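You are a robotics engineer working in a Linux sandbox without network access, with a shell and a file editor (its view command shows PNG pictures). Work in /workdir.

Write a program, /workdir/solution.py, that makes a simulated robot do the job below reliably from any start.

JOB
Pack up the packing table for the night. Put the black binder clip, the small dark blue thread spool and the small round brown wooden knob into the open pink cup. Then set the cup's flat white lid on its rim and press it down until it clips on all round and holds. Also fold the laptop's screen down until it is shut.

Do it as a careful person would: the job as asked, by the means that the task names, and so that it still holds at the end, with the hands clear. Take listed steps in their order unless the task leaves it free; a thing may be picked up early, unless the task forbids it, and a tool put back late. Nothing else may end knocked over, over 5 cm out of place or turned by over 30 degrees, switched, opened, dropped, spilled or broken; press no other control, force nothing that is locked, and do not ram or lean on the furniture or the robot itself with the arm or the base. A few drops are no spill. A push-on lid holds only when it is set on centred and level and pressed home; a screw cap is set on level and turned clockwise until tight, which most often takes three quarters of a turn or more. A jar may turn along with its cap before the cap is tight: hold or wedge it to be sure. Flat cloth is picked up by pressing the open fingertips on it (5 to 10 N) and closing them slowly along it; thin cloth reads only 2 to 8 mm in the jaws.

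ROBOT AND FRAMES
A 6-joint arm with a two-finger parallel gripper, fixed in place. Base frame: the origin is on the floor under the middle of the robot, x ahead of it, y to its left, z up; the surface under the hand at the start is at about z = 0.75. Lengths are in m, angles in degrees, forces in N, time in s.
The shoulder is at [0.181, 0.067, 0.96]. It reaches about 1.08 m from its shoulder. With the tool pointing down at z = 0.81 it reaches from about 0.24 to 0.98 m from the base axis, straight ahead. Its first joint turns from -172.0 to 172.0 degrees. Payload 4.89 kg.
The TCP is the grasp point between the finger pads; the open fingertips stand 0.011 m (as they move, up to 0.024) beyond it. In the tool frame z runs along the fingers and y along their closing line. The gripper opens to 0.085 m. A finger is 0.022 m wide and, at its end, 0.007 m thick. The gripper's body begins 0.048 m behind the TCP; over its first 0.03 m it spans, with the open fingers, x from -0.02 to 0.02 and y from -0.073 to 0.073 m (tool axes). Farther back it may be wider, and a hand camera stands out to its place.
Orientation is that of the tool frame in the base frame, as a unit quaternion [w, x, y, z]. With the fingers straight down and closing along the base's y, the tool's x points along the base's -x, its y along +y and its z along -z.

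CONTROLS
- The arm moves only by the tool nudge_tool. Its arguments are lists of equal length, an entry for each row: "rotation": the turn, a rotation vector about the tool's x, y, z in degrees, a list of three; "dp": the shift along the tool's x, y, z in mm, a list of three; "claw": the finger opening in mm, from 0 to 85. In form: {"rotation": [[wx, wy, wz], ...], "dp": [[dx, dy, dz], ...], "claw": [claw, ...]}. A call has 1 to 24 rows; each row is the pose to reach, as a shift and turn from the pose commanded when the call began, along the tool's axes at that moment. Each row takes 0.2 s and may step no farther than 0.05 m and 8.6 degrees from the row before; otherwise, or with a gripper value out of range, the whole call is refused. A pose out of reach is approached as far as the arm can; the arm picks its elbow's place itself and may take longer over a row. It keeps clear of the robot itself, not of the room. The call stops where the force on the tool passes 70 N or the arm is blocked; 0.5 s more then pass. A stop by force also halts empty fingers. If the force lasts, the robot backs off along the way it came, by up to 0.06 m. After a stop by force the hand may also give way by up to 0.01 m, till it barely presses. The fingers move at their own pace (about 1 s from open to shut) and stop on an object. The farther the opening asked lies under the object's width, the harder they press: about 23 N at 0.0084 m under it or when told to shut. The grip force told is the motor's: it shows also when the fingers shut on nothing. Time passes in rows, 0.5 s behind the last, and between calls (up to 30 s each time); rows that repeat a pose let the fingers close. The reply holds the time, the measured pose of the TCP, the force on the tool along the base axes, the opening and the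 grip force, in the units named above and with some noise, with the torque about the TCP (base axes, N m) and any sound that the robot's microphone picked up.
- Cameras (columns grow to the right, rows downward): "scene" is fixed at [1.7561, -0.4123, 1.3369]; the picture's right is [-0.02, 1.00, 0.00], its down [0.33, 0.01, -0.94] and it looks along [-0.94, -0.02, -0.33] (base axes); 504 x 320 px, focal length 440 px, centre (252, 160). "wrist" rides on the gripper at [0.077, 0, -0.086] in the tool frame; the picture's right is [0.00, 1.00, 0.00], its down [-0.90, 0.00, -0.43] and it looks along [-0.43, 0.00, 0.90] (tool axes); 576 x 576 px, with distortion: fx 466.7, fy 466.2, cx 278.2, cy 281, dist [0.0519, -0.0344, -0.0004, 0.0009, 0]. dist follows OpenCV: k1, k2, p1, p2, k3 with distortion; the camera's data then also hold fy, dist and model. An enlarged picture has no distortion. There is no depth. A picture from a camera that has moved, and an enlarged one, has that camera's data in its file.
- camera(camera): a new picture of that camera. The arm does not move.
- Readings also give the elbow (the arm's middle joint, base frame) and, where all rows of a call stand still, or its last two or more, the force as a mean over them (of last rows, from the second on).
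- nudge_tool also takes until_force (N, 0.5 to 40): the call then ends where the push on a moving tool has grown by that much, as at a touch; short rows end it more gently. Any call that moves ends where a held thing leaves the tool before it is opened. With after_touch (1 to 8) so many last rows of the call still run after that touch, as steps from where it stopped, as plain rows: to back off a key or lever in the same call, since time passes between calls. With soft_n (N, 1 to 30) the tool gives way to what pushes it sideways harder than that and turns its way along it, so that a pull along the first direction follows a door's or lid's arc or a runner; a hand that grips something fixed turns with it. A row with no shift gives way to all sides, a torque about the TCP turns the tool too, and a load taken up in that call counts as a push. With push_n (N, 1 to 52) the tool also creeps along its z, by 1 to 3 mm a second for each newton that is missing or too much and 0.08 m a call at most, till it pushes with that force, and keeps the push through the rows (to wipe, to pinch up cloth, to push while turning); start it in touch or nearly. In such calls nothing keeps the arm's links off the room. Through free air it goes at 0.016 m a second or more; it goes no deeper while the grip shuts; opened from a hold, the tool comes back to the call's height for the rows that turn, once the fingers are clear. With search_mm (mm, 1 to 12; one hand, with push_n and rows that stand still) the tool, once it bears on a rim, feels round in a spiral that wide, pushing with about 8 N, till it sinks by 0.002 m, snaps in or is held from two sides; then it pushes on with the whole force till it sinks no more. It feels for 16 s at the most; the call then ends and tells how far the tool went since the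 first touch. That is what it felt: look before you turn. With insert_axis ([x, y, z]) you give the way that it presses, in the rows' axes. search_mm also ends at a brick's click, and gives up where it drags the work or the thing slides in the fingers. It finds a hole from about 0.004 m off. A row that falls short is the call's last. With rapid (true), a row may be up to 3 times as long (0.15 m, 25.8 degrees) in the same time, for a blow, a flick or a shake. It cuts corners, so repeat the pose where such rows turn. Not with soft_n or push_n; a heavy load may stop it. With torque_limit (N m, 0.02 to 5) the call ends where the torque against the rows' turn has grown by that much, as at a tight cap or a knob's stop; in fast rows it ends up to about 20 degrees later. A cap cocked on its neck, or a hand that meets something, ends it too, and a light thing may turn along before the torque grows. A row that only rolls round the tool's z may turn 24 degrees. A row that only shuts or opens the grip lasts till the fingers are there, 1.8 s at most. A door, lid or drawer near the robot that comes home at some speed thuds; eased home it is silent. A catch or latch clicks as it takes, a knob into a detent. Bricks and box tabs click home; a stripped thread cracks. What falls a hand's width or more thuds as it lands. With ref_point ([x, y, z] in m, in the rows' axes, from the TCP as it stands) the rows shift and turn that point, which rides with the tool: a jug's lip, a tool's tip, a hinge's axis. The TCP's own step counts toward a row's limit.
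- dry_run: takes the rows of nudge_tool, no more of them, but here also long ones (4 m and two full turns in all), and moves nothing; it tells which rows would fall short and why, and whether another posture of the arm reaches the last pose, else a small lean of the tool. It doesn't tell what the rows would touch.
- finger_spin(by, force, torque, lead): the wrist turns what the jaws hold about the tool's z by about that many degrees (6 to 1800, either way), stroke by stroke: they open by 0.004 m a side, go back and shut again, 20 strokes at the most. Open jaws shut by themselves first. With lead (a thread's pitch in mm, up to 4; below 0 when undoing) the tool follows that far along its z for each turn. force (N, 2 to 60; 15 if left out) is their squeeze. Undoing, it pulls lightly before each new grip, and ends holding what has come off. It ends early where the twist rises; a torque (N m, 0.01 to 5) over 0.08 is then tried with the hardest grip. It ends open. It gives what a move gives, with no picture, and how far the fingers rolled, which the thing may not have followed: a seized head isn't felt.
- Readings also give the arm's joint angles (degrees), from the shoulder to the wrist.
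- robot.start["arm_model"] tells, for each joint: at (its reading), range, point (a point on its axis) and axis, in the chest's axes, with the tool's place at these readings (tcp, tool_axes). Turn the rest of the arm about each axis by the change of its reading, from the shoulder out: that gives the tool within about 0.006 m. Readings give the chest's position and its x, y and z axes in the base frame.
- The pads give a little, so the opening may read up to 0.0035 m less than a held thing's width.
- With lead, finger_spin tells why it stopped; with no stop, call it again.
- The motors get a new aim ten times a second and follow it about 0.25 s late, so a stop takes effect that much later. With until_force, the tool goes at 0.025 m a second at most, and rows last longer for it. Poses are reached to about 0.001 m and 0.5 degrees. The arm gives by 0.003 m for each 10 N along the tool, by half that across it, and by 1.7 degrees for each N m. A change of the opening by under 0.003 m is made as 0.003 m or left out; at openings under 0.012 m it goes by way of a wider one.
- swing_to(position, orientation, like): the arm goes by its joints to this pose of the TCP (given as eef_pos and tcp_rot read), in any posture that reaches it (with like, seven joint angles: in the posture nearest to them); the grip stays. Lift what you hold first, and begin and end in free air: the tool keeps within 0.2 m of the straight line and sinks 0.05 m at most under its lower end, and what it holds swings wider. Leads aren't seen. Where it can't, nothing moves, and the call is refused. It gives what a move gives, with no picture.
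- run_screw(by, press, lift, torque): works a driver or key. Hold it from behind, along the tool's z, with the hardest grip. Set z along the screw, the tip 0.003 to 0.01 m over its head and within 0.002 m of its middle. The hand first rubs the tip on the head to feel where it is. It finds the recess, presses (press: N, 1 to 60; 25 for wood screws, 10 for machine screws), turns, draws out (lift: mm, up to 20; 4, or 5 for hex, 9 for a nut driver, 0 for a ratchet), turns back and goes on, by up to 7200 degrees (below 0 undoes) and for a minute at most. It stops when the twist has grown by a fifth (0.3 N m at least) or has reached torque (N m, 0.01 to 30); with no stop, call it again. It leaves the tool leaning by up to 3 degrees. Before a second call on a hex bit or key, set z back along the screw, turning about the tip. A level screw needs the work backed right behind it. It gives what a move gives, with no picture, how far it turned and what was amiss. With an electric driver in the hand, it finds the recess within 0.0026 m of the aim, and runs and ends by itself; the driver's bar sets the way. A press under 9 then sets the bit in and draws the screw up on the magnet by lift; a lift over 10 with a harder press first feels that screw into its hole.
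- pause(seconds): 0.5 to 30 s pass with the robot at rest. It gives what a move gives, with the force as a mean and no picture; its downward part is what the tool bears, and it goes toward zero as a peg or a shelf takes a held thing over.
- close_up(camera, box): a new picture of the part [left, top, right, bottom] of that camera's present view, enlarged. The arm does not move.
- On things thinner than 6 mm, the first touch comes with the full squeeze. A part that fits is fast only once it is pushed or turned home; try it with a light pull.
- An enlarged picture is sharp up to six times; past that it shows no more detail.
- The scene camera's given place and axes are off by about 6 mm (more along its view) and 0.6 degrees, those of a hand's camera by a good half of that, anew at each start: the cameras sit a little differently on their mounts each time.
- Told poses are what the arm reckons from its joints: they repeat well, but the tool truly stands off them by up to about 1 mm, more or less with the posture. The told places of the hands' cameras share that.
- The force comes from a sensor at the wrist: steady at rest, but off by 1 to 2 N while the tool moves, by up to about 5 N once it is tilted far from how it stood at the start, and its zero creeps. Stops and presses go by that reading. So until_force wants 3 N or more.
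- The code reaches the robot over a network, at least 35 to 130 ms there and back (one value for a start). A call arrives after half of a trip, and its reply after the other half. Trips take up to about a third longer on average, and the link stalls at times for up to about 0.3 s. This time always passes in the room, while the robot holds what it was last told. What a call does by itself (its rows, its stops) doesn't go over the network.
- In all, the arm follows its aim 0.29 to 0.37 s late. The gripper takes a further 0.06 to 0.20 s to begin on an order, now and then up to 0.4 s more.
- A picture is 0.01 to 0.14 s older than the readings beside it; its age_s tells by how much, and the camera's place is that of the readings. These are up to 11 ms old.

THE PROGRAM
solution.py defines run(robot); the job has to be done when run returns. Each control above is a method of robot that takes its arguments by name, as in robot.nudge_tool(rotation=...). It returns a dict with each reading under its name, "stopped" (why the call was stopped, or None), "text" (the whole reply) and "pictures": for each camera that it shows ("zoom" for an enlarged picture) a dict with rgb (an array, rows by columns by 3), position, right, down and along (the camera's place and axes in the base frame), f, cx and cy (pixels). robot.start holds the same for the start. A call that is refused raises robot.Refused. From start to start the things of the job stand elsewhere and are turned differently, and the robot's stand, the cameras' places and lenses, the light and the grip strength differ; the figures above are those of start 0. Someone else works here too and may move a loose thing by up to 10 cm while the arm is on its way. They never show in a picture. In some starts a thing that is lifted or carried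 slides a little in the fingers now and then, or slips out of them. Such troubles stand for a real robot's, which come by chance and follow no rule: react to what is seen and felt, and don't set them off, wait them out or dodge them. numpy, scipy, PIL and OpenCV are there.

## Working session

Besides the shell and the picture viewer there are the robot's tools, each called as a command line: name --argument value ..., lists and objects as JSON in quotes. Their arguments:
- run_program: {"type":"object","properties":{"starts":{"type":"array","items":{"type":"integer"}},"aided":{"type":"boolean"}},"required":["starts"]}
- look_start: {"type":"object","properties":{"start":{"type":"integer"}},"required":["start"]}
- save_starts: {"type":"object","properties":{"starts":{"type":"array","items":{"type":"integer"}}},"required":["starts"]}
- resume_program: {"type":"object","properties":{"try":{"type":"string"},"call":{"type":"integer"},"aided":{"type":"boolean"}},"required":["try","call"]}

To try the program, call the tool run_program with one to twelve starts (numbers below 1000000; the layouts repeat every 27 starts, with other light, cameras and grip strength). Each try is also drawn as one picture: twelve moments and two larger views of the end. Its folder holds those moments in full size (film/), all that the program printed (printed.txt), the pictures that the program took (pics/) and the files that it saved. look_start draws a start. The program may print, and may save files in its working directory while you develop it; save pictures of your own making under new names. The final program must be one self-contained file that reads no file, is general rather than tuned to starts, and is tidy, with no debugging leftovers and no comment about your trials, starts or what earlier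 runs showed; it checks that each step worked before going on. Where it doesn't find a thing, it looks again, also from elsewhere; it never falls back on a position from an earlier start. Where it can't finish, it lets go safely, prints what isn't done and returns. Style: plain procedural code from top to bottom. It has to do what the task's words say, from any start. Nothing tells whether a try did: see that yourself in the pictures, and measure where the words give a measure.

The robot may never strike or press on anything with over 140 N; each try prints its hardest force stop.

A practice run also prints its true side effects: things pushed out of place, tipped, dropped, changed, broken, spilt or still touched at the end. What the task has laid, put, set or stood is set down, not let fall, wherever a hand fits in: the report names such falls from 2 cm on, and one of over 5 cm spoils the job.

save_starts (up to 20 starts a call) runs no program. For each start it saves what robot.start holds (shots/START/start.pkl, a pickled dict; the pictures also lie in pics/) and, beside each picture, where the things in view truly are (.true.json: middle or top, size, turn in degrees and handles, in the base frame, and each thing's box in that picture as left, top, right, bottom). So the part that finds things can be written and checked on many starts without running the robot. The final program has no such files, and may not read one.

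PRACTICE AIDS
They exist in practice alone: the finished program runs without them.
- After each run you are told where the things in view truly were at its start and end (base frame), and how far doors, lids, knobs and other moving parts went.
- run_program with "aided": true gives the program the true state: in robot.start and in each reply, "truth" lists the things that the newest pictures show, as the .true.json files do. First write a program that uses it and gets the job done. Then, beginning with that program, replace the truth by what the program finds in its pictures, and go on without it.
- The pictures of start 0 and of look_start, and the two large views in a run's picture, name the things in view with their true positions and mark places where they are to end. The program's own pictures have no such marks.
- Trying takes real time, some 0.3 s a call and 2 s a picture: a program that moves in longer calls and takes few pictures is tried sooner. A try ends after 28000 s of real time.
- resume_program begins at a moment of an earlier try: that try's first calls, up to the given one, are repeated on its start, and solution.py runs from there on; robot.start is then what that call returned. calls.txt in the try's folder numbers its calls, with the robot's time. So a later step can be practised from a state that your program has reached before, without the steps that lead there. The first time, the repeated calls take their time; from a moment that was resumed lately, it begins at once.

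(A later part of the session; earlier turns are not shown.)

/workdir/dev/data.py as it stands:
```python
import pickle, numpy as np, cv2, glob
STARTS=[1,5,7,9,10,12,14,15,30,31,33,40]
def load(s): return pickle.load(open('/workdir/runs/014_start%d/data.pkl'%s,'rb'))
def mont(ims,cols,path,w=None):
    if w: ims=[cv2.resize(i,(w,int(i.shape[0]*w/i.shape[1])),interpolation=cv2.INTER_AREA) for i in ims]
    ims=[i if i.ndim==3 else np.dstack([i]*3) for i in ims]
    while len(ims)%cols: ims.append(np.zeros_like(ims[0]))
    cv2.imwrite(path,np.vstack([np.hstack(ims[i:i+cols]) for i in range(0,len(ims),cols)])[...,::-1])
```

View /workdir/m.png

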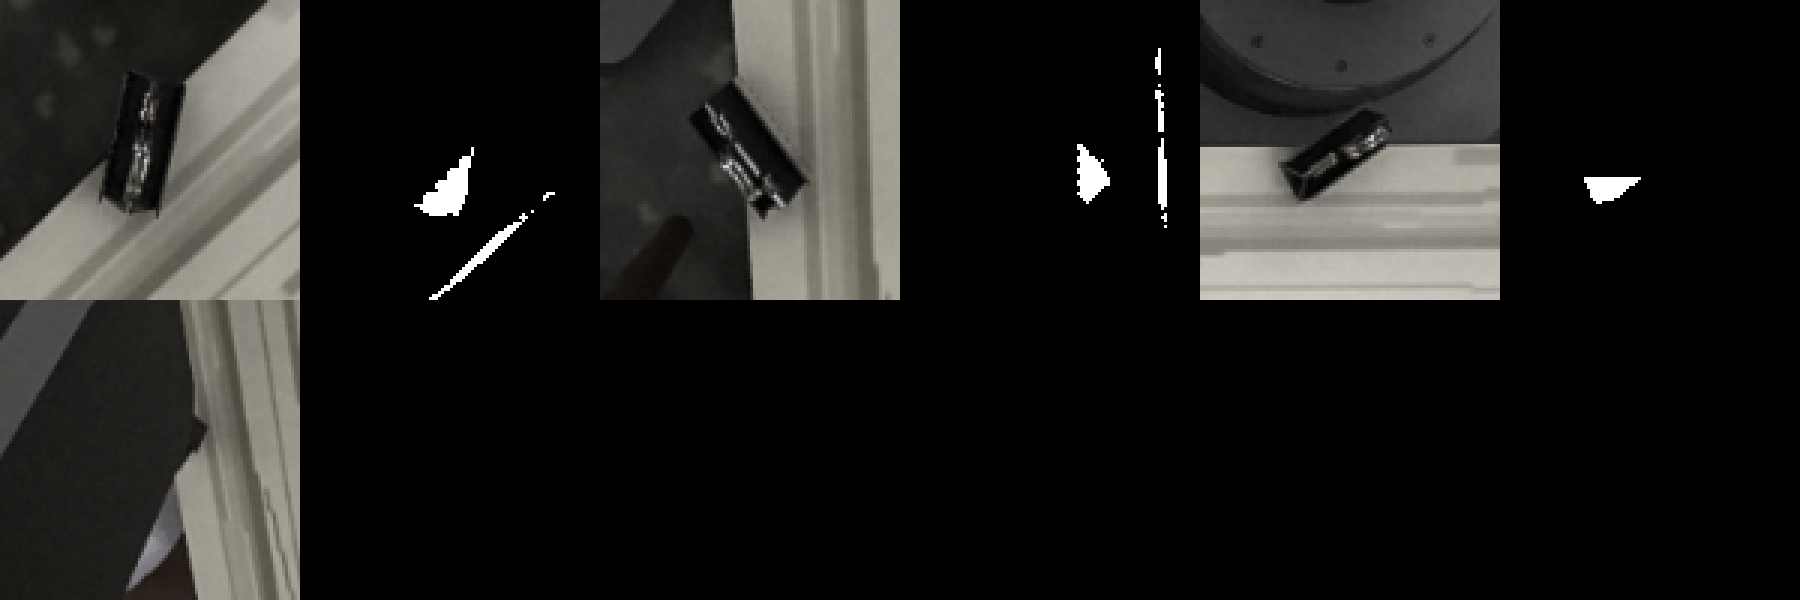

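```bash
cd /workdir && cat runs/013_start13/printed.txt | cut -c1-170; echo; tail -12 runs/013_start4/printed.txt | cut -c1-170; python - <<'E'
import sys; sys.path.insert(0,'dev')
from data import *
for s in STARTS:
    last={}
    for k,x in enumerate(load(s)):
        for t in x['truth']:
            c=np.array(t['centre'])
            if t['name'] in last and np.linalg.norm(c-last[t['name']][0])>0.004: print(s,t['name'],last[t['name']],'->',c,k,x['tag'],x['p'].round(2))
            last[t['name']]=(c,k)
E
```

```text
grip now 128.0 [0. 0. 0.] 0.21 F [-3.1, -0.7, 1.3] T 0.04 w 0.006 41.0  
   span 0.506120 now 125.0 [9. 2. 8.] 0.2 F [-5.4, -0.8, -0.4] T 0.88 w 0.0064 41.4  
   span 0.545112 now 114.7 [8. 2. 2.] 0.2 F [-2.5, 0.0, -1.5] T 1.39 w 0.0064 42.1  
   span 0.587104 now 106.2 [7. 2. 1.] 0.2 F [-2.9, -1.1, -1.4] T 1.34 w 0.0064 41.8  
   span 0.63096 now 98.0 [7. 2. 0.] 0.2 F [-1.9, -3.3, -0.7] T 1.29 w 0.0068 41.7  
   span 0.67588 now 89.7 [7. 2. 0.] 0.2 F [-1.0, -5.0, 0.8] T 1.30 w 0.0068 41.3  
   span 0.72080 now 81.7 [6. 2. 0.] 0.2 F [-0.4, -2.2, 5.7] T 1.17 w 0.0064 41.4  
   span 0.76572 now 73.4 [6. 2. 0.] 0.2 F [3.5, -3.4, 12.5] T 1.13 w 0.0064 41.8  
open now 73.4 [6. 2. 0.] 0.2 F [0.7, -0.6, -0.5] T -0.07 w 0.04 0.1  
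73 now 72.9 [16.  5.  0.] 0.19 F [-7.2, 0.6, 3.5] T 0.04 w 0.0 31.9  
63 now 66.2 [29.  8.  0.] 0.18 F [-7.2, -0.8, 5.6] T 0.09 w 0.0 31.6  
53 now 55.7 [29.  8.  0.] 0.18 F [-3.6, -0.8, 5.9] T 0.08 w 0.0 31.6  
43 now 45.4 [29.  8.  0.] 0.18 F [-3.3, -2.3, 7.3] T 0.13 w 0.0 32.1  
33 now 34.9 [29.  8.  0.] 0.18 F [-1.7, -0.9, 7.8] T 0.17 w 0.0 33.5  
23 now 24.5 [29.  8.  0.] 0.18 F [-0.7, 0.0, 8.6] T 0.21 w 0.0 31.9  
13 now 13.9 [29.  8.  0.] 0.18 F [-0.4, 0.0, 8.5] T -0.03 w 0.0 31.9  
8 now 7.2 [29.  8.  0.] 0.18 F [-0.3, 0.1, 8.6] T 0.08 w 0.0 32.1  
end now -0.0 [29.  8.  0.] 0.18 F [0.0, -0.4, 3.3] T 0.08 w 0.0 31.8 stopped in row 17: the force on the tool changed by as much as was asked; the commanded pose now lies
 t 45.8 p [0.8584, -0.3515, 0.797] F [0.0, -0.4, 3.3] T [-0.13, -0.11, -0.03] w 0.0 31.8 stop stopped in row 17: the force on the tool changed by as much as was asked; th
after now -0.0 [29.  8.  0.] 0.18 F [-0.4, 0.8, 0.3] T 0.04 w 0.0 34.0  

open now 73.9 [8. 3. 0.] 0.21 F [-0.1, 0.4, -0.3] T 0.05 w 0.04 0.1  
73 now 73.0 [20.  7.  0.] 0.19 F [-5.2, -0.4, 3.0] T -0.14 w 0.0 29.0  
63 now 65.0 [27.  9.  0.] 0.19 F [-5.5, 0.2, 5.4] T -0.04 w 0.0 25.8  
53 now 55.0 [27.  9.  0.] 0.19 F [-4.0, -1.8, 6.8] T 0.06 w 0.0 26.3  
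43 now 44.7 [27.  9.  0.] 0.19 F [-2.1, -2.0, 7.1] T 0.02 w 0.0 25.6  
33 now 33.9 [27.  9.  0.] 0.19 F [-1.1, -2.1, 6.2] T 0.03 w 0.0 26.2  
23 now 24.1 [27.  9.  0.] 0.19 F [-0.9, -1.4, 7.0] T 0.10 w 0.0 25.9  
13 now 12.8 [27.  9.  0.] 0.19 F [0.4, 0.2, 7.3] T -0.07 w 0.0 25.6  
8 now 7.3 [27.  9.  0.] 0.19 F [1.6, 0.6, 8.0] T 0.00 w 0.0 26.5  
end now -0.0 [27.  9.  0.] 0.19 F [1.6, 0.6, 2.5] T -0.07 w 0.0 26.1 stopped in row 16: the force on the tool changed by as much as was asked; the commanded pose now lies
 t 41.3 p [0.8093, -0.401, 0.797] F [1.6, 0.6, 2.5] T [-0.05, 0.06, 0.01] w 0.0 26.1 stop stopped in row 16: the force on the tool changed by as much as was asked; the co
after now -0.0 [27.  9.  0.] 0.19 F [0.1, 0.2, 0.2] T -0.03 w 0.0 29.2  
1 order pad (array([ 0.612, -1.085,  0.831]), 8) -> [ 0.642 -1.072  0.806] 8 dessert cup [ 0.52 -0.79  0.89]
1 order pad (array([ 0.642, -1.072,  0.806]), 8) -> [ 0.646 -1.099  0.849] 8 dessert cup [ 0.52 -0.79  0.89]
1 order pad (array([ 0.646, -1.099,  0.849]), 8) -> [ 0.612 -1.085  0.831] 9 lid [ 0.42 -0.73  0.87]
1 order pad (array([ 0.612, -1.085,  0.831]), 9) -> [ 0.642 -1.072  0.806] 9 lid [ 0.42 -0.73  0.87]
1 order pad (array([ 0.642, -1.072,  0.806]), 9) -> [ 0.646 -1.099  0.849] 9 lid [ 0.42 -0.73  0.87]
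1 order pad (array([ 0.646, -1.099,  0.849]), 9) -> [ 0.612 -1.085  0.831] 10 drawer knob [ 0.32 -0.87  0.87]
1 order pad (array([ 0.612, -1.085,  0.831]), 10) -> [ 0.642 -1.072  0.806] 10 drawer knob [ 0.32 -0.87  0.87]
1 swing tag (array([ 0.65, -0.19,  0.75]), 11) -> [ 0.65  -0.128  0.75 ] 11 thread spool [ 0.44 -0.48  0.87]
1 swing tag (array([ 0.65 , -0.128,  0.75 ]), 11) -> [ 0.65  -0.066  0.75 ] 12 binder clip [ 0.5  -0.08  0.87]
1 swing tag (array([ 0.65 , -0.066,  0.75 ]), 12) -> [ 0.65  -0.128  0.75 ] 12 binder clip [ 0.5  -0.08  0.87]
1 swing tag (array([ 0.65 , -0.128,  0.75 ]), 12) -> [ 0.65 -0.19  0.75] 12 binder clip [ 0.5  -0.08  0.87]
1 snap stud (array([0.663, 0.043, 0.755]), 12) -> [0.663 0.077 0.755] 12 binder clip [ 0.5  -0.08  0.87]
1 cuff tab (array([0.639, 0.177, 0.752]), 12) -> [0.638 0.281 0.752] 12 binder clip [ 0.5  -0.08  0.87]
5 order pad (array([ 0.662, -0.985,  0.831]), 8) -> [ 0.692 -0.972  0.806] 8 dessert cup [ 0.46 -0.76  0.89]
5 order pad (array([ 0.692, -0.972,  0.806]), 8) -> [ 0.67  -1.012  0.864] 8 dessert cup [ 0.46 -0.76  0.89]
5 order pad (array([ 0.67 , -1.012,  0.864]), 8) -> [ 0.696 -0.999  0.849] 8 dessert cup [ 0.46 -0.76  0.89]
5 order pad (array([ 0.696, -0.999,  0.849]), 8) -> [ 0.662 -0.985  0.831] 9 lid [ 0.47 -0.63  0.87]
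5 order pad (array([ 0.662, -0.985,  0.831]), 9) -> [ 0.692 -0.972  0.806] 9 lid [ 0.47 -0.63  0.87]
5 order pad (array([ 0.692, -0.972,  0.806]), 9) -> [ 0.67  -1.012  0.864] 9 lid [ 0.47 -0.63  0.87]
5 order pad (array([ 0.67 , -1.012,  0.864]), 9) -> [ 0.696 -0.999  0.849] 9 lid [ 0.47 -0.63  0.87]
5 swing tag (array([ 0.7 , -0.09,  0.75]), 12) -> [ 0.7   -0.028  0.75 ] 12 binder clip [ 0.59 -0.12  0.87]
5 swing tag (array([ 0.7  , -0.028,  0.75 ]), 12) -> [0.7   0.034 0.75 ] 12 binder clip [ 0.59 -0.12  0.87]
7 swing tag (array([ 0.65, -0.09,  0.75]), 11) -> [ 0.65  -0.028  0.75 ] 11 thread spool [ 0.43 -0.22  0.87]
7 swing tag (array([ 0.65 , -0.028,  0.75 ]), 11) -> [0.65  0.034 0.75 ] 11 thread spool [ 0.43 -0.22  0.87]
7 swing tag (array([0.65 , 0.034, 0.75 ]), 12) -> [ 0.65  -0.028  0.75 ] 12 binder clip [0.36 0.13 0.87]
7 swing tag (array([ 0.65 , -0.028,  0.75 ]), 12) -> [ 0.65 -0.09  0.75] 12 binder clip [0.36 0.13 0.87]
7 cuff tab (array([0.639, 0.277, 0.752]), 12) -> [0.638 0.381 0.752] 12 binder clip [0.36 0.13 0.87]
9 swing tag (array([ 0.65, -0.09,  0.75]), 11) -> [ 0.65  -0.028  0.75 ] 11 thread spool [ 0.49 -0.13  0.87]
9 swing tag (array([ 0.65 , -0.028,  0.75 ]), 11) -> [0.65  0.034 0.75 ] 11 thread spool [ 0.49 -0.13  0.87]
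9 snap stud (array([0.663, 0.143, 0.755]), 11) -> [0.697 0.143 0.755] 11 thread spool [ 0.49 -0.13  0.87]
9 swing tag (array([0.65 , 0.034, 0.75 ]), 11) -> [ 0.65  -0.028  0.75 ] 12 binder clip [ 0.39 -0.    0.87]
9 swing tag (array([ 0.65 , -0.028,  0.75 ]), 12) -> [0.65  0.034 0.75 ] 12 binder clip [ 0.39 -0.    0.87]
9 swing tag (array([0.65 , 0.034, 0.75 ]), 12) -> [ 0.65 -0.09  0.75] 12 binder clip [ 0.39 -0.    0.87]
9 snap stud (array([0.697, 0.143, 0.755]), 11) -> [0.663 0.143 0.755] 12 binder clip [ 0.39 -0.    0.87]
9 snap stud (array([0.663, 0.143, 0.755]), 12) -> [0.697 0.143 0.755] 12 binder clip [ 0.39 -0.    0.87]
10 order pad (array([ 0.662, -0.985,  0.831]), 8) -> [ 0.692 -0.972  0.806] 8 dessert cup [ 0.57 -0.73  0.89]
10 order pad (array([ 0.692, -0.972,  0.806]), 8) -> [ 0.696 -0.999  0.849] 8 dessert cup [ 0.57 -0.73  0.89]
10 order pad (array([ 0.696, -0.999,  0.849]), 8) -> [ 0.67  -1.012  0.864] 8 dessert cup [ 0.57 -0.73  0.89]
10 order pad (array([ 0.67 , -1.012,  0.864]), 8) -> [ 0.662 -0.985  0.831] 9 lid [ 0.47 -0.63  0.87]
10 order pad (array([ 0.662, -0.985,  0.831]), 9) -> [ 0.692 -0.972  0.806] 9 lid [ 0.47 -0.63  0.87]
10 order pad (array([ 0.692, -0.972,  0.806]), 9) -> [ 0.67  -1.012  0.864] 9 lid [ 0.47 -0.63  0.87]
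10 order pad (array([ 0.67 , -1.012,  0.864]), 9) -> [ 0.696 -0.999  0.849] 9 lid [ 0.47 -0.63  0.87]
10 order pad (array([ 0.696, -0.999,  0.849]), 9) -> [ 0.662 -0.985  0.831] 10 drawer knob [ 0.41 -0.73  0.87]
10 order pad (array([ 0.662, -0.985,  0.831]), 10) -> [ 0.692 -0.972  0.806] 10 drawer knob [ 0.41 -0.73  0.87]
10 order pad (array([ 0.692, -0.972,  0.806]), 10) -> [ 0.67  -1.012  0.864] 10 drawer knob [ 0.41 -0.73  0.87]
10 order pad (array([ 0.67 , -1.012,  0.864]), 10) -> [ 0.696 -0.999  0.849] 10 drawer knob [ 0.41 -0.73  0.87]
10 swing tag (array([ 0.7 , -0.09,  0.75]), 11) -> [ 0.7   -0.028  0.75 ] 11 thread spool [ 0.48 -0.23  0.86]
10 swing tag (array([ 0.7  , -0.028,  0.75 ]), 11) -> [0.7   0.034 0.75 ] 11 thread spool [ 0.48 -0.23  0.86]
10 swing tag (array([0.7  , 0.034, 0.75 ]), 11) -> [ 0.7  -0.09  0.75] 12 binder clip [ 0.47 -0.11  0.87]
10 swing tag (array([ 0.7 , -0.09,  0.75]), 12) -> [ 0.7   -0.028  0.75 ] 12 binder clip [ 0.47 -0.11  0.87]
10 swing tag (array([ 0.7  , -0.028,  0.75 ]), 12) -> [0.7   0.034 0.75 ] 12 binder clip [ 0.47 -0.11  0.87]
12 order pad (array([ 0.562, -1.085,  0.831]), 8) -> [ 0.592 -1.072  0.806] 8 dessert cup [ 0.39 -0.87  0.89]
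12 order pad (array([ 0.592, -1.072,  0.806]), 8) -> [ 0.57  -1.112  0.864] 8 dessert cup [ 0.39 -0.87  0.89]
12 order pad (array([ 0.57 , -1.112,  0.864]), 8) -> [ 0.596 -1.099  0.849] 8 dessert cup [ 0.39 -0.87  0.89]
12 order pad (array([ 0.596, -1.099,  0.849]), 8) -> [ 0.562 -1.085  0.831] 9 lid [ 0.37 -0.73  0.86]
12 order pad (array([ 0.562, -1.085,  0.831]), 9) -> [ 0.592 -1.072  0.806] 9 lid [ 0.37 -0.73  0.86]
12 order pad (array([ 0.592, -1.072,  0.806]), 9) -> [ 0.57  -1.112  0.864] 9 lid [ 0.37 -0.73  0.86]
12 order pad (array([ 0.57 , -1.112,  0.864]), 9) -> [ 0.596 -1.099  0.849] 9 lid [ 0.37 -0.73  0.86]
12 order pad (array([ 0.596, -1.099,  0.849]), 9) -> [ 0.562 -1.085  0.831] 10 drawer knob [ 0.27 -0.91  0.87]
12 order pad (array([ 0.562, -1.085,  0.831]), 10) -> [ 0.57  -1.112  0.864] 10 drawer knob [ 0.27 -0.91  0.87]
12 order pad (array([ 0.57 , -1.112,  0.864]), 10) -> [ 0.592 -1.072  0.806] 10 drawer knob [ 0.27 -0.91  0.87]
12 order pad (array([ 0.592, -1.072,  0.806]), 10) -> [ 0.596 -1.099  0.849] 10 drawer knob [ 0.27 -0.91  0.87]
12 swing tag (array([ 0.6  , -0.128,  0.75 ]), 11) -> [ 0.6  -0.19  0.75] 11 thread spool [ 0.53 -0.15  0.87]
12 swing tag (array([ 0.6 , -0.19,  0.75]), 11) -> [ 0.6   -0.066  0.75 ] 11 thread spool [ 0.53 -0.15  0.87]
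12 swing tag (array([ 0.6  , -0.066,  0.75 ]), 12) -> [ 0.6   -0.128  0.75 ] 12 binder clip [ 0.41 -0.09  0.87]
12 swing tag (array([ 0.6  , -0.128,  0.75 ]), 12) -> [ 0.6  -0.19  0.75] 12 binder clip [ 0.41 -0.09  0.87]
12 cuff tab (array([0.589, 0.177, 0.752]), 12) -> [0.588 0.281 0.752] 12 binder clip [ 0.41 -0.09  0.87]
14 order pad (array([ 0.612, -1.035,  0.831]), 8) -> [ 0.642 -1.022  0.806] 8 dessert cup [ 0.45 -0.81  0.89]
14 order pad (array([ 0.642, -1.022,  0.806]), 8) -> [ 0.62  -1.062  0.864] 8 dessert cup [ 0.45 -0.81  0.89]
14 swing tag (array([ 0.65, -0.14,  0.75]), 11) -> [ 0.65  -0.078  0.75 ] 11 thread spool [ 0.31 -0.22  0.88]
14 swing tag (array([ 0.65 , -0.078,  0.75 ]), 11) -> [ 0.65  -0.016  0.75 ] 11 thread spool [ 0.31 -0.22  0.88]
14 snap stud (array([0.663, 0.093, 0.755]), 12) -> [0.663 0.127 0.755] 12 binder clip [0.46 0.05 0.87]
14 swing tag (array([ 0.65 , -0.016,  0.75 ]), 12) -> [ 0.65  -0.078  0.75 ] 12 binder clip [0.46 0.05 0.87]
14 snap stud (array([0.663, 0.127, 0.755]), 12) -> [0.697 0.093 0.755] 12 binder clip [0.46 0.05 0.87]
14 snap stud (array([0.697, 0.093, 0.755]), 12) -> [0.697 0.127 0.755] 12 binder clip [0.46 0.05 0.87]
14 swing tag (array([ 0.65 , -0.078,  0.75 ]), 12) -> [ 0.65 -0.14  0.75] 12 binder clip [0.46 0.05 0.87]
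15 order pad (array([ 0.562, -0.985,  0.831]), 8) -> [ 0.592 -0.972  0.806] 8 dessert cup [ 0.43 -0.76  0.9 ]
15 order pad (array([ 0.592, -0.972,  0.806]), 8) -> [ 0.57  -1.012  0.864] 8 dessert cup [ 0.43 -0.76  0.9 ]
15 order pad (array([ 0.57 , -1.012,  0.864]), 8) -> [ 0.596 -0.999  0.849] 8 dessert cup [ 0.43 -0.76  0.9 ]
15 order pad (array([ 0.596, -0.999,  0.849]), 8) -> [ 0.562 -0.985  0.831] 9 lid [ 0.37 -0.63  0.87]
15 order pad (array([ 0.562, -0.985,  0.831]), 9) -> [ 0.592 -0.972  0.806] 9 lid [ 0.37 -0.63  0.87]
15 order pad (array([ 0.592, -0.972,  0.806]), 9) -> [ 0.57  -1.012  0.864] 9 lid [ 0.37 -0.63  0.87]
15 order pad (array([ 0.57 , -1.012,  0.864]), 9) -> [ 0.596 -0.999  0.849] 9 lid [ 0.37 -0.63  0.87]
15 order pad (array([ 0.596, -0.999,  0.849]), 9) -> [ 0.562 -0.985  0.831] 10 drawer knob [ 0.26 -0.8   0.87]
15 order pad (array([ 0.562, -0.985,  0.831]), 10) -> [ 0.57  -1.012  0.864] 10 drawer knob [ 0.26 -0.8   0.87]
15 swing tag (array([ 0.6  , -0.028,  0.75 ]), 11) -> [ 0.6  -0.09  0.75] 11 thread spool [ 0.51 -0.04  0.88]
15 swing tag (array([ 0.6 , -0.09,  0.75]), 11) -> [0.6   0.034 0.75 ] 11 thread spool [ 0.51 -0.04  0.88]
15 swing tag (array([0.6  , 0.034, 0.75 ]), 12) -> [ 0.6   -0.028  0.75 ] 12 binder clip [0.39 0.05 0.87]
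15 swing tag (array([ 0.6  , -0.028,  0.75 ]), 12) -> [ 0.6  -0.09  0.75] 12 binder clip [0.39 0.05 0.87]
15 snap stud (array([0.613, 0.143, 0.755]), 12) -> [0.613 0.177 0.755] 12 binder clip [0.39 0.05 0.87]
15 cuff tab (array([0.589, 0.277, 0.752]), 12) -> [0.588 0.381 0.752] 12 binder clip [0.39 0.05 0.87]
30 order pad (array([ 0.612, -1.035,  0.831]), 8) -> [ 0.642 -1.022  0.806] 8 dessert cup [ 0.54 -0.77  0.89]
30 order pad (array([ 0.642, -1.022,  0.806]), 8) -> [ 0.646 -1.049  0.849] 8 dessert cup [ 0.54 -0.77  0.89]
30 order pad (array([ 0.646, -1.049,  0.849]), 8) -> [ 0.62  -1.062  0.864] 8 dessert cup [ 0.54 -0.77  0.89]
30 order pad (array([ 0.62 , -1.062,  0.864]), 8) -> [ 0.612 -1.035  0.831] 9 lid [ 0.42 -0.68  0.86]
30 order pad (array([ 0.612, -1.035,  0.831]), 9) -> [ 0.642 -1.022  0.806] 9 lid [ 0.42 -0.68  0.86]
30 order pad (array([ 0.642, -1.022,  0.806]), 9) -> [ 0.62  -1.062  0.864] 9 lid [ 0.42 -0.68  0.86]
30 order pad (array([ 0.62 , -1.062,  0.864]), 9) -> [ 0.646 -1.049  0.849] 9 lid [ 0.42 -0.68  0.86]
30 order pad (array([ 0.646, -1.049,  0.849]), 9) -> [ 0.612 -1.035  0.831] 10 drawer knob [ 0.4  -0.86  0.87]
30 order pad (array([ 0.612, -1.035,  0.831]), 10) -> [ 0.642 -1.022  0.806] 10 drawer knob [ 0.4  -0.86  0.87]
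30 order pad (array([ 0.642, -1.022,  0.806]), 10) -> [ 0.62  -1.062  0.864] 10 drawer knob [ 0.4  -0.86  0.87]
30 order pad (array([ 0.62 , -1.062,  0.864]), 10) -> [ 0.646 -1.049  0.849] 10 drawer knob [ 0.4  -0.86  0.87]
30 swing tag (array([ 0.65, -0.14,  0.75]), 11) -> [ 0.65  -0.016  0.75 ] 12 binder clip [ 0.33 -0.01  0.87]
30 swing tag (array([ 0.65 , -0.016,  0.75 ]), 12) -> [ 0.65  -0.078  0.75 ] 12 binder clip [ 0.33 -0.01  0.87]
30 swing tag (array([ 0.65 , -0.078,  0.75 ]), 12) -> [ 0.65 -0.14  0.75] 12 binder clip [ 0.33 -0.01  0.87]
31 order pad (array([ 0.612, -1.085,  0.831]), 8) -> [ 0.642 -1.072  0.806] 8 dessert cup [ 0.54 -0.81  0.89]
31 order pad (array([ 0.642, -1.072,  0.806]), 8) -> [ 0.62  -1.112  0.864] 8 dessert cup [ 0.54 -0.81  0.89]
31 swing tag (array([ 0.65, -0.19,  0.75]), 12) -> [ 0.65  -0.128  0.75 ] 12 binder clip [ 0.48 -0.17  0.87]
31 swing tag (array([ 0.65 , -0.128,  0.75 ]), 12) -> [ 0.65  -0.066  0.75 ] 12 binder clip [ 0.48 -0.17  0.87]
33 order pad (array([ 0.612, -0.985,  0.831]), 8) -> [ 0.642 -0.972  0.806] 8 dessert cup [ 0.52 -0.75  0.9 ]
33 order pad (array([ 0.642, -0.972,  0.806]), 8) -> [ 0.62  -1.012  0.864] 8 dessert cup [ 0.52 -0.75  0.9 ]
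33 order pad (array([ 0.62 , -1.012,  0.864]), 8) -> [ 0.646 -0.999  0.849] 8 dessert cup [ 0.52 -0.75  0.9 ]
33 order pad (array([ 0.646, -0.999,  0.849]), 8) -> [ 0.612 -0.985  0.831] 9 lid [ 0.42 -0.63  0.86]
33 order pad (array([ 0.612, -0.985,  0.831]), 9) -> [ 0.642 -0.972  0.806] 9 lid [ 0.42 -0.63  0.86]
33 order pad (array([ 0.642, -0.972,  0.806]), 9) -> [ 0.62  -1.012  0.864] 9 lid [ 0.42 -0.63  0.86]
33 order pad (array([ 0.62 , -1.012,  0.864]), 9) -> [ 0.646 -0.999  0.849] 9 lid [ 0.42 -0.63  0.86]
33 order pad (array([ 0.646, -0.999,  0.849]), 9) -> [ 0.612 -0.985  0.831] 10 drawer knob [ 0.41 -0.74  0.87]
33 order pad (array([ 0.612, -0.985,  0.831]), 10) -> [ 0.642 -0.972  0.806] 10 drawer knob [ 0.41 -0.74  0.87]
33 order pad (array([ 0.642, -0.972,  0.806]), 10) -> [ 0.62  -1.012  0.864] 10 drawer knob [ 0.41 -0.74  0.87]
33 order pad (array([ 0.62 , -1.012,  0.864]), 10) -> [ 0.646 -0.999  0.849] 10 drawer knob [ 0.41 -0.74  0.87]
33 swing tag (array([ 0.65, -0.09,  0.75]), 11) -> [ 0.65  -0.028  0.75 ] 11 thread spool [ 0.5  -0.09  0.88]
33 swing tag (array([ 0.65 , -0.028,  0.75 ]), 11) -> [0.65  0.034 0.75 ] 11 thread spool [ 0.5  -0.09  0.88]
33 swing tag (array([0.65 , 0.034, 0.75 ]), 12) -> [ 0.65  -0.028  0.75 ] 12 binder clip [0.34 0.05 0.87]
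33 swing tag (array([ 0.65 , -0.028,  0.75 ]), 12) -> [ 0.65 -0.09  0.75] 12 binder clip [0.34 0.05 0.87]
40 dessert cup (array([ 0.548, -0.83 ,  0.785]), 7) -> [ 0.484 -0.821  0.785] 8 dessert cup [ 0.53 -0.8   0.89]
40 order pad (array([ 0.662, -1.035,  0.831]), 8) -> [ 0.692 -1.022  0.806] 8 dessert cup [ 0.53 -0.8   0.89]
40 order pad (array([ 0.692, -1.022,  0.806]), 8) -> [ 0.67  -1.062  0.864] 8 dessert cup [ 0.53 -0.8   0.89]
40 order pad (array([ 0.67 , -1.062,  0.864]), 8) -> [ 0.692 -1.022  0.806] 9 lid [ 0.47 -0.68  0.86]
40 swing tag (array([ 0.7 , -0.14,  0.75]), 11) -> [ 0.7   -0.078  0.75 ] 11 thread spool [ 0.56 -0.18  0.88]
40 swing tag (array([ 0.7  , -0.078,  0.75 ]), 11) -> [ 0.7   -0.016  0.75 ] 11 thread spool [ 0.56 -0.18  0.88]
40 swing tag (array([ 0.7  , -0.016,  0.75 ]), 12) -> [ 0.7   -0.078  0.75 ] 12 binder clip [ 0.52 -0.01  0.87]
40 swing tag (array([ 0.7  , -0.078,  0.75 ]), 12) -> [ 0.7  -0.14  0.75] 12 binder clip [ 0.52 -0.01  0.87]
40 snap stud (array([0.713, 0.093, 0.755]), 12) -> [0.747 0.093 0.755] 12 binder clip [ 0.52 -0.01  0.87]
40 cuff tab (array([0.689, 0.227, 0.752]), 12) -> [0.688 0.331 0.752] 12 binder clip [ 0.52 -0.01  0.87]
```

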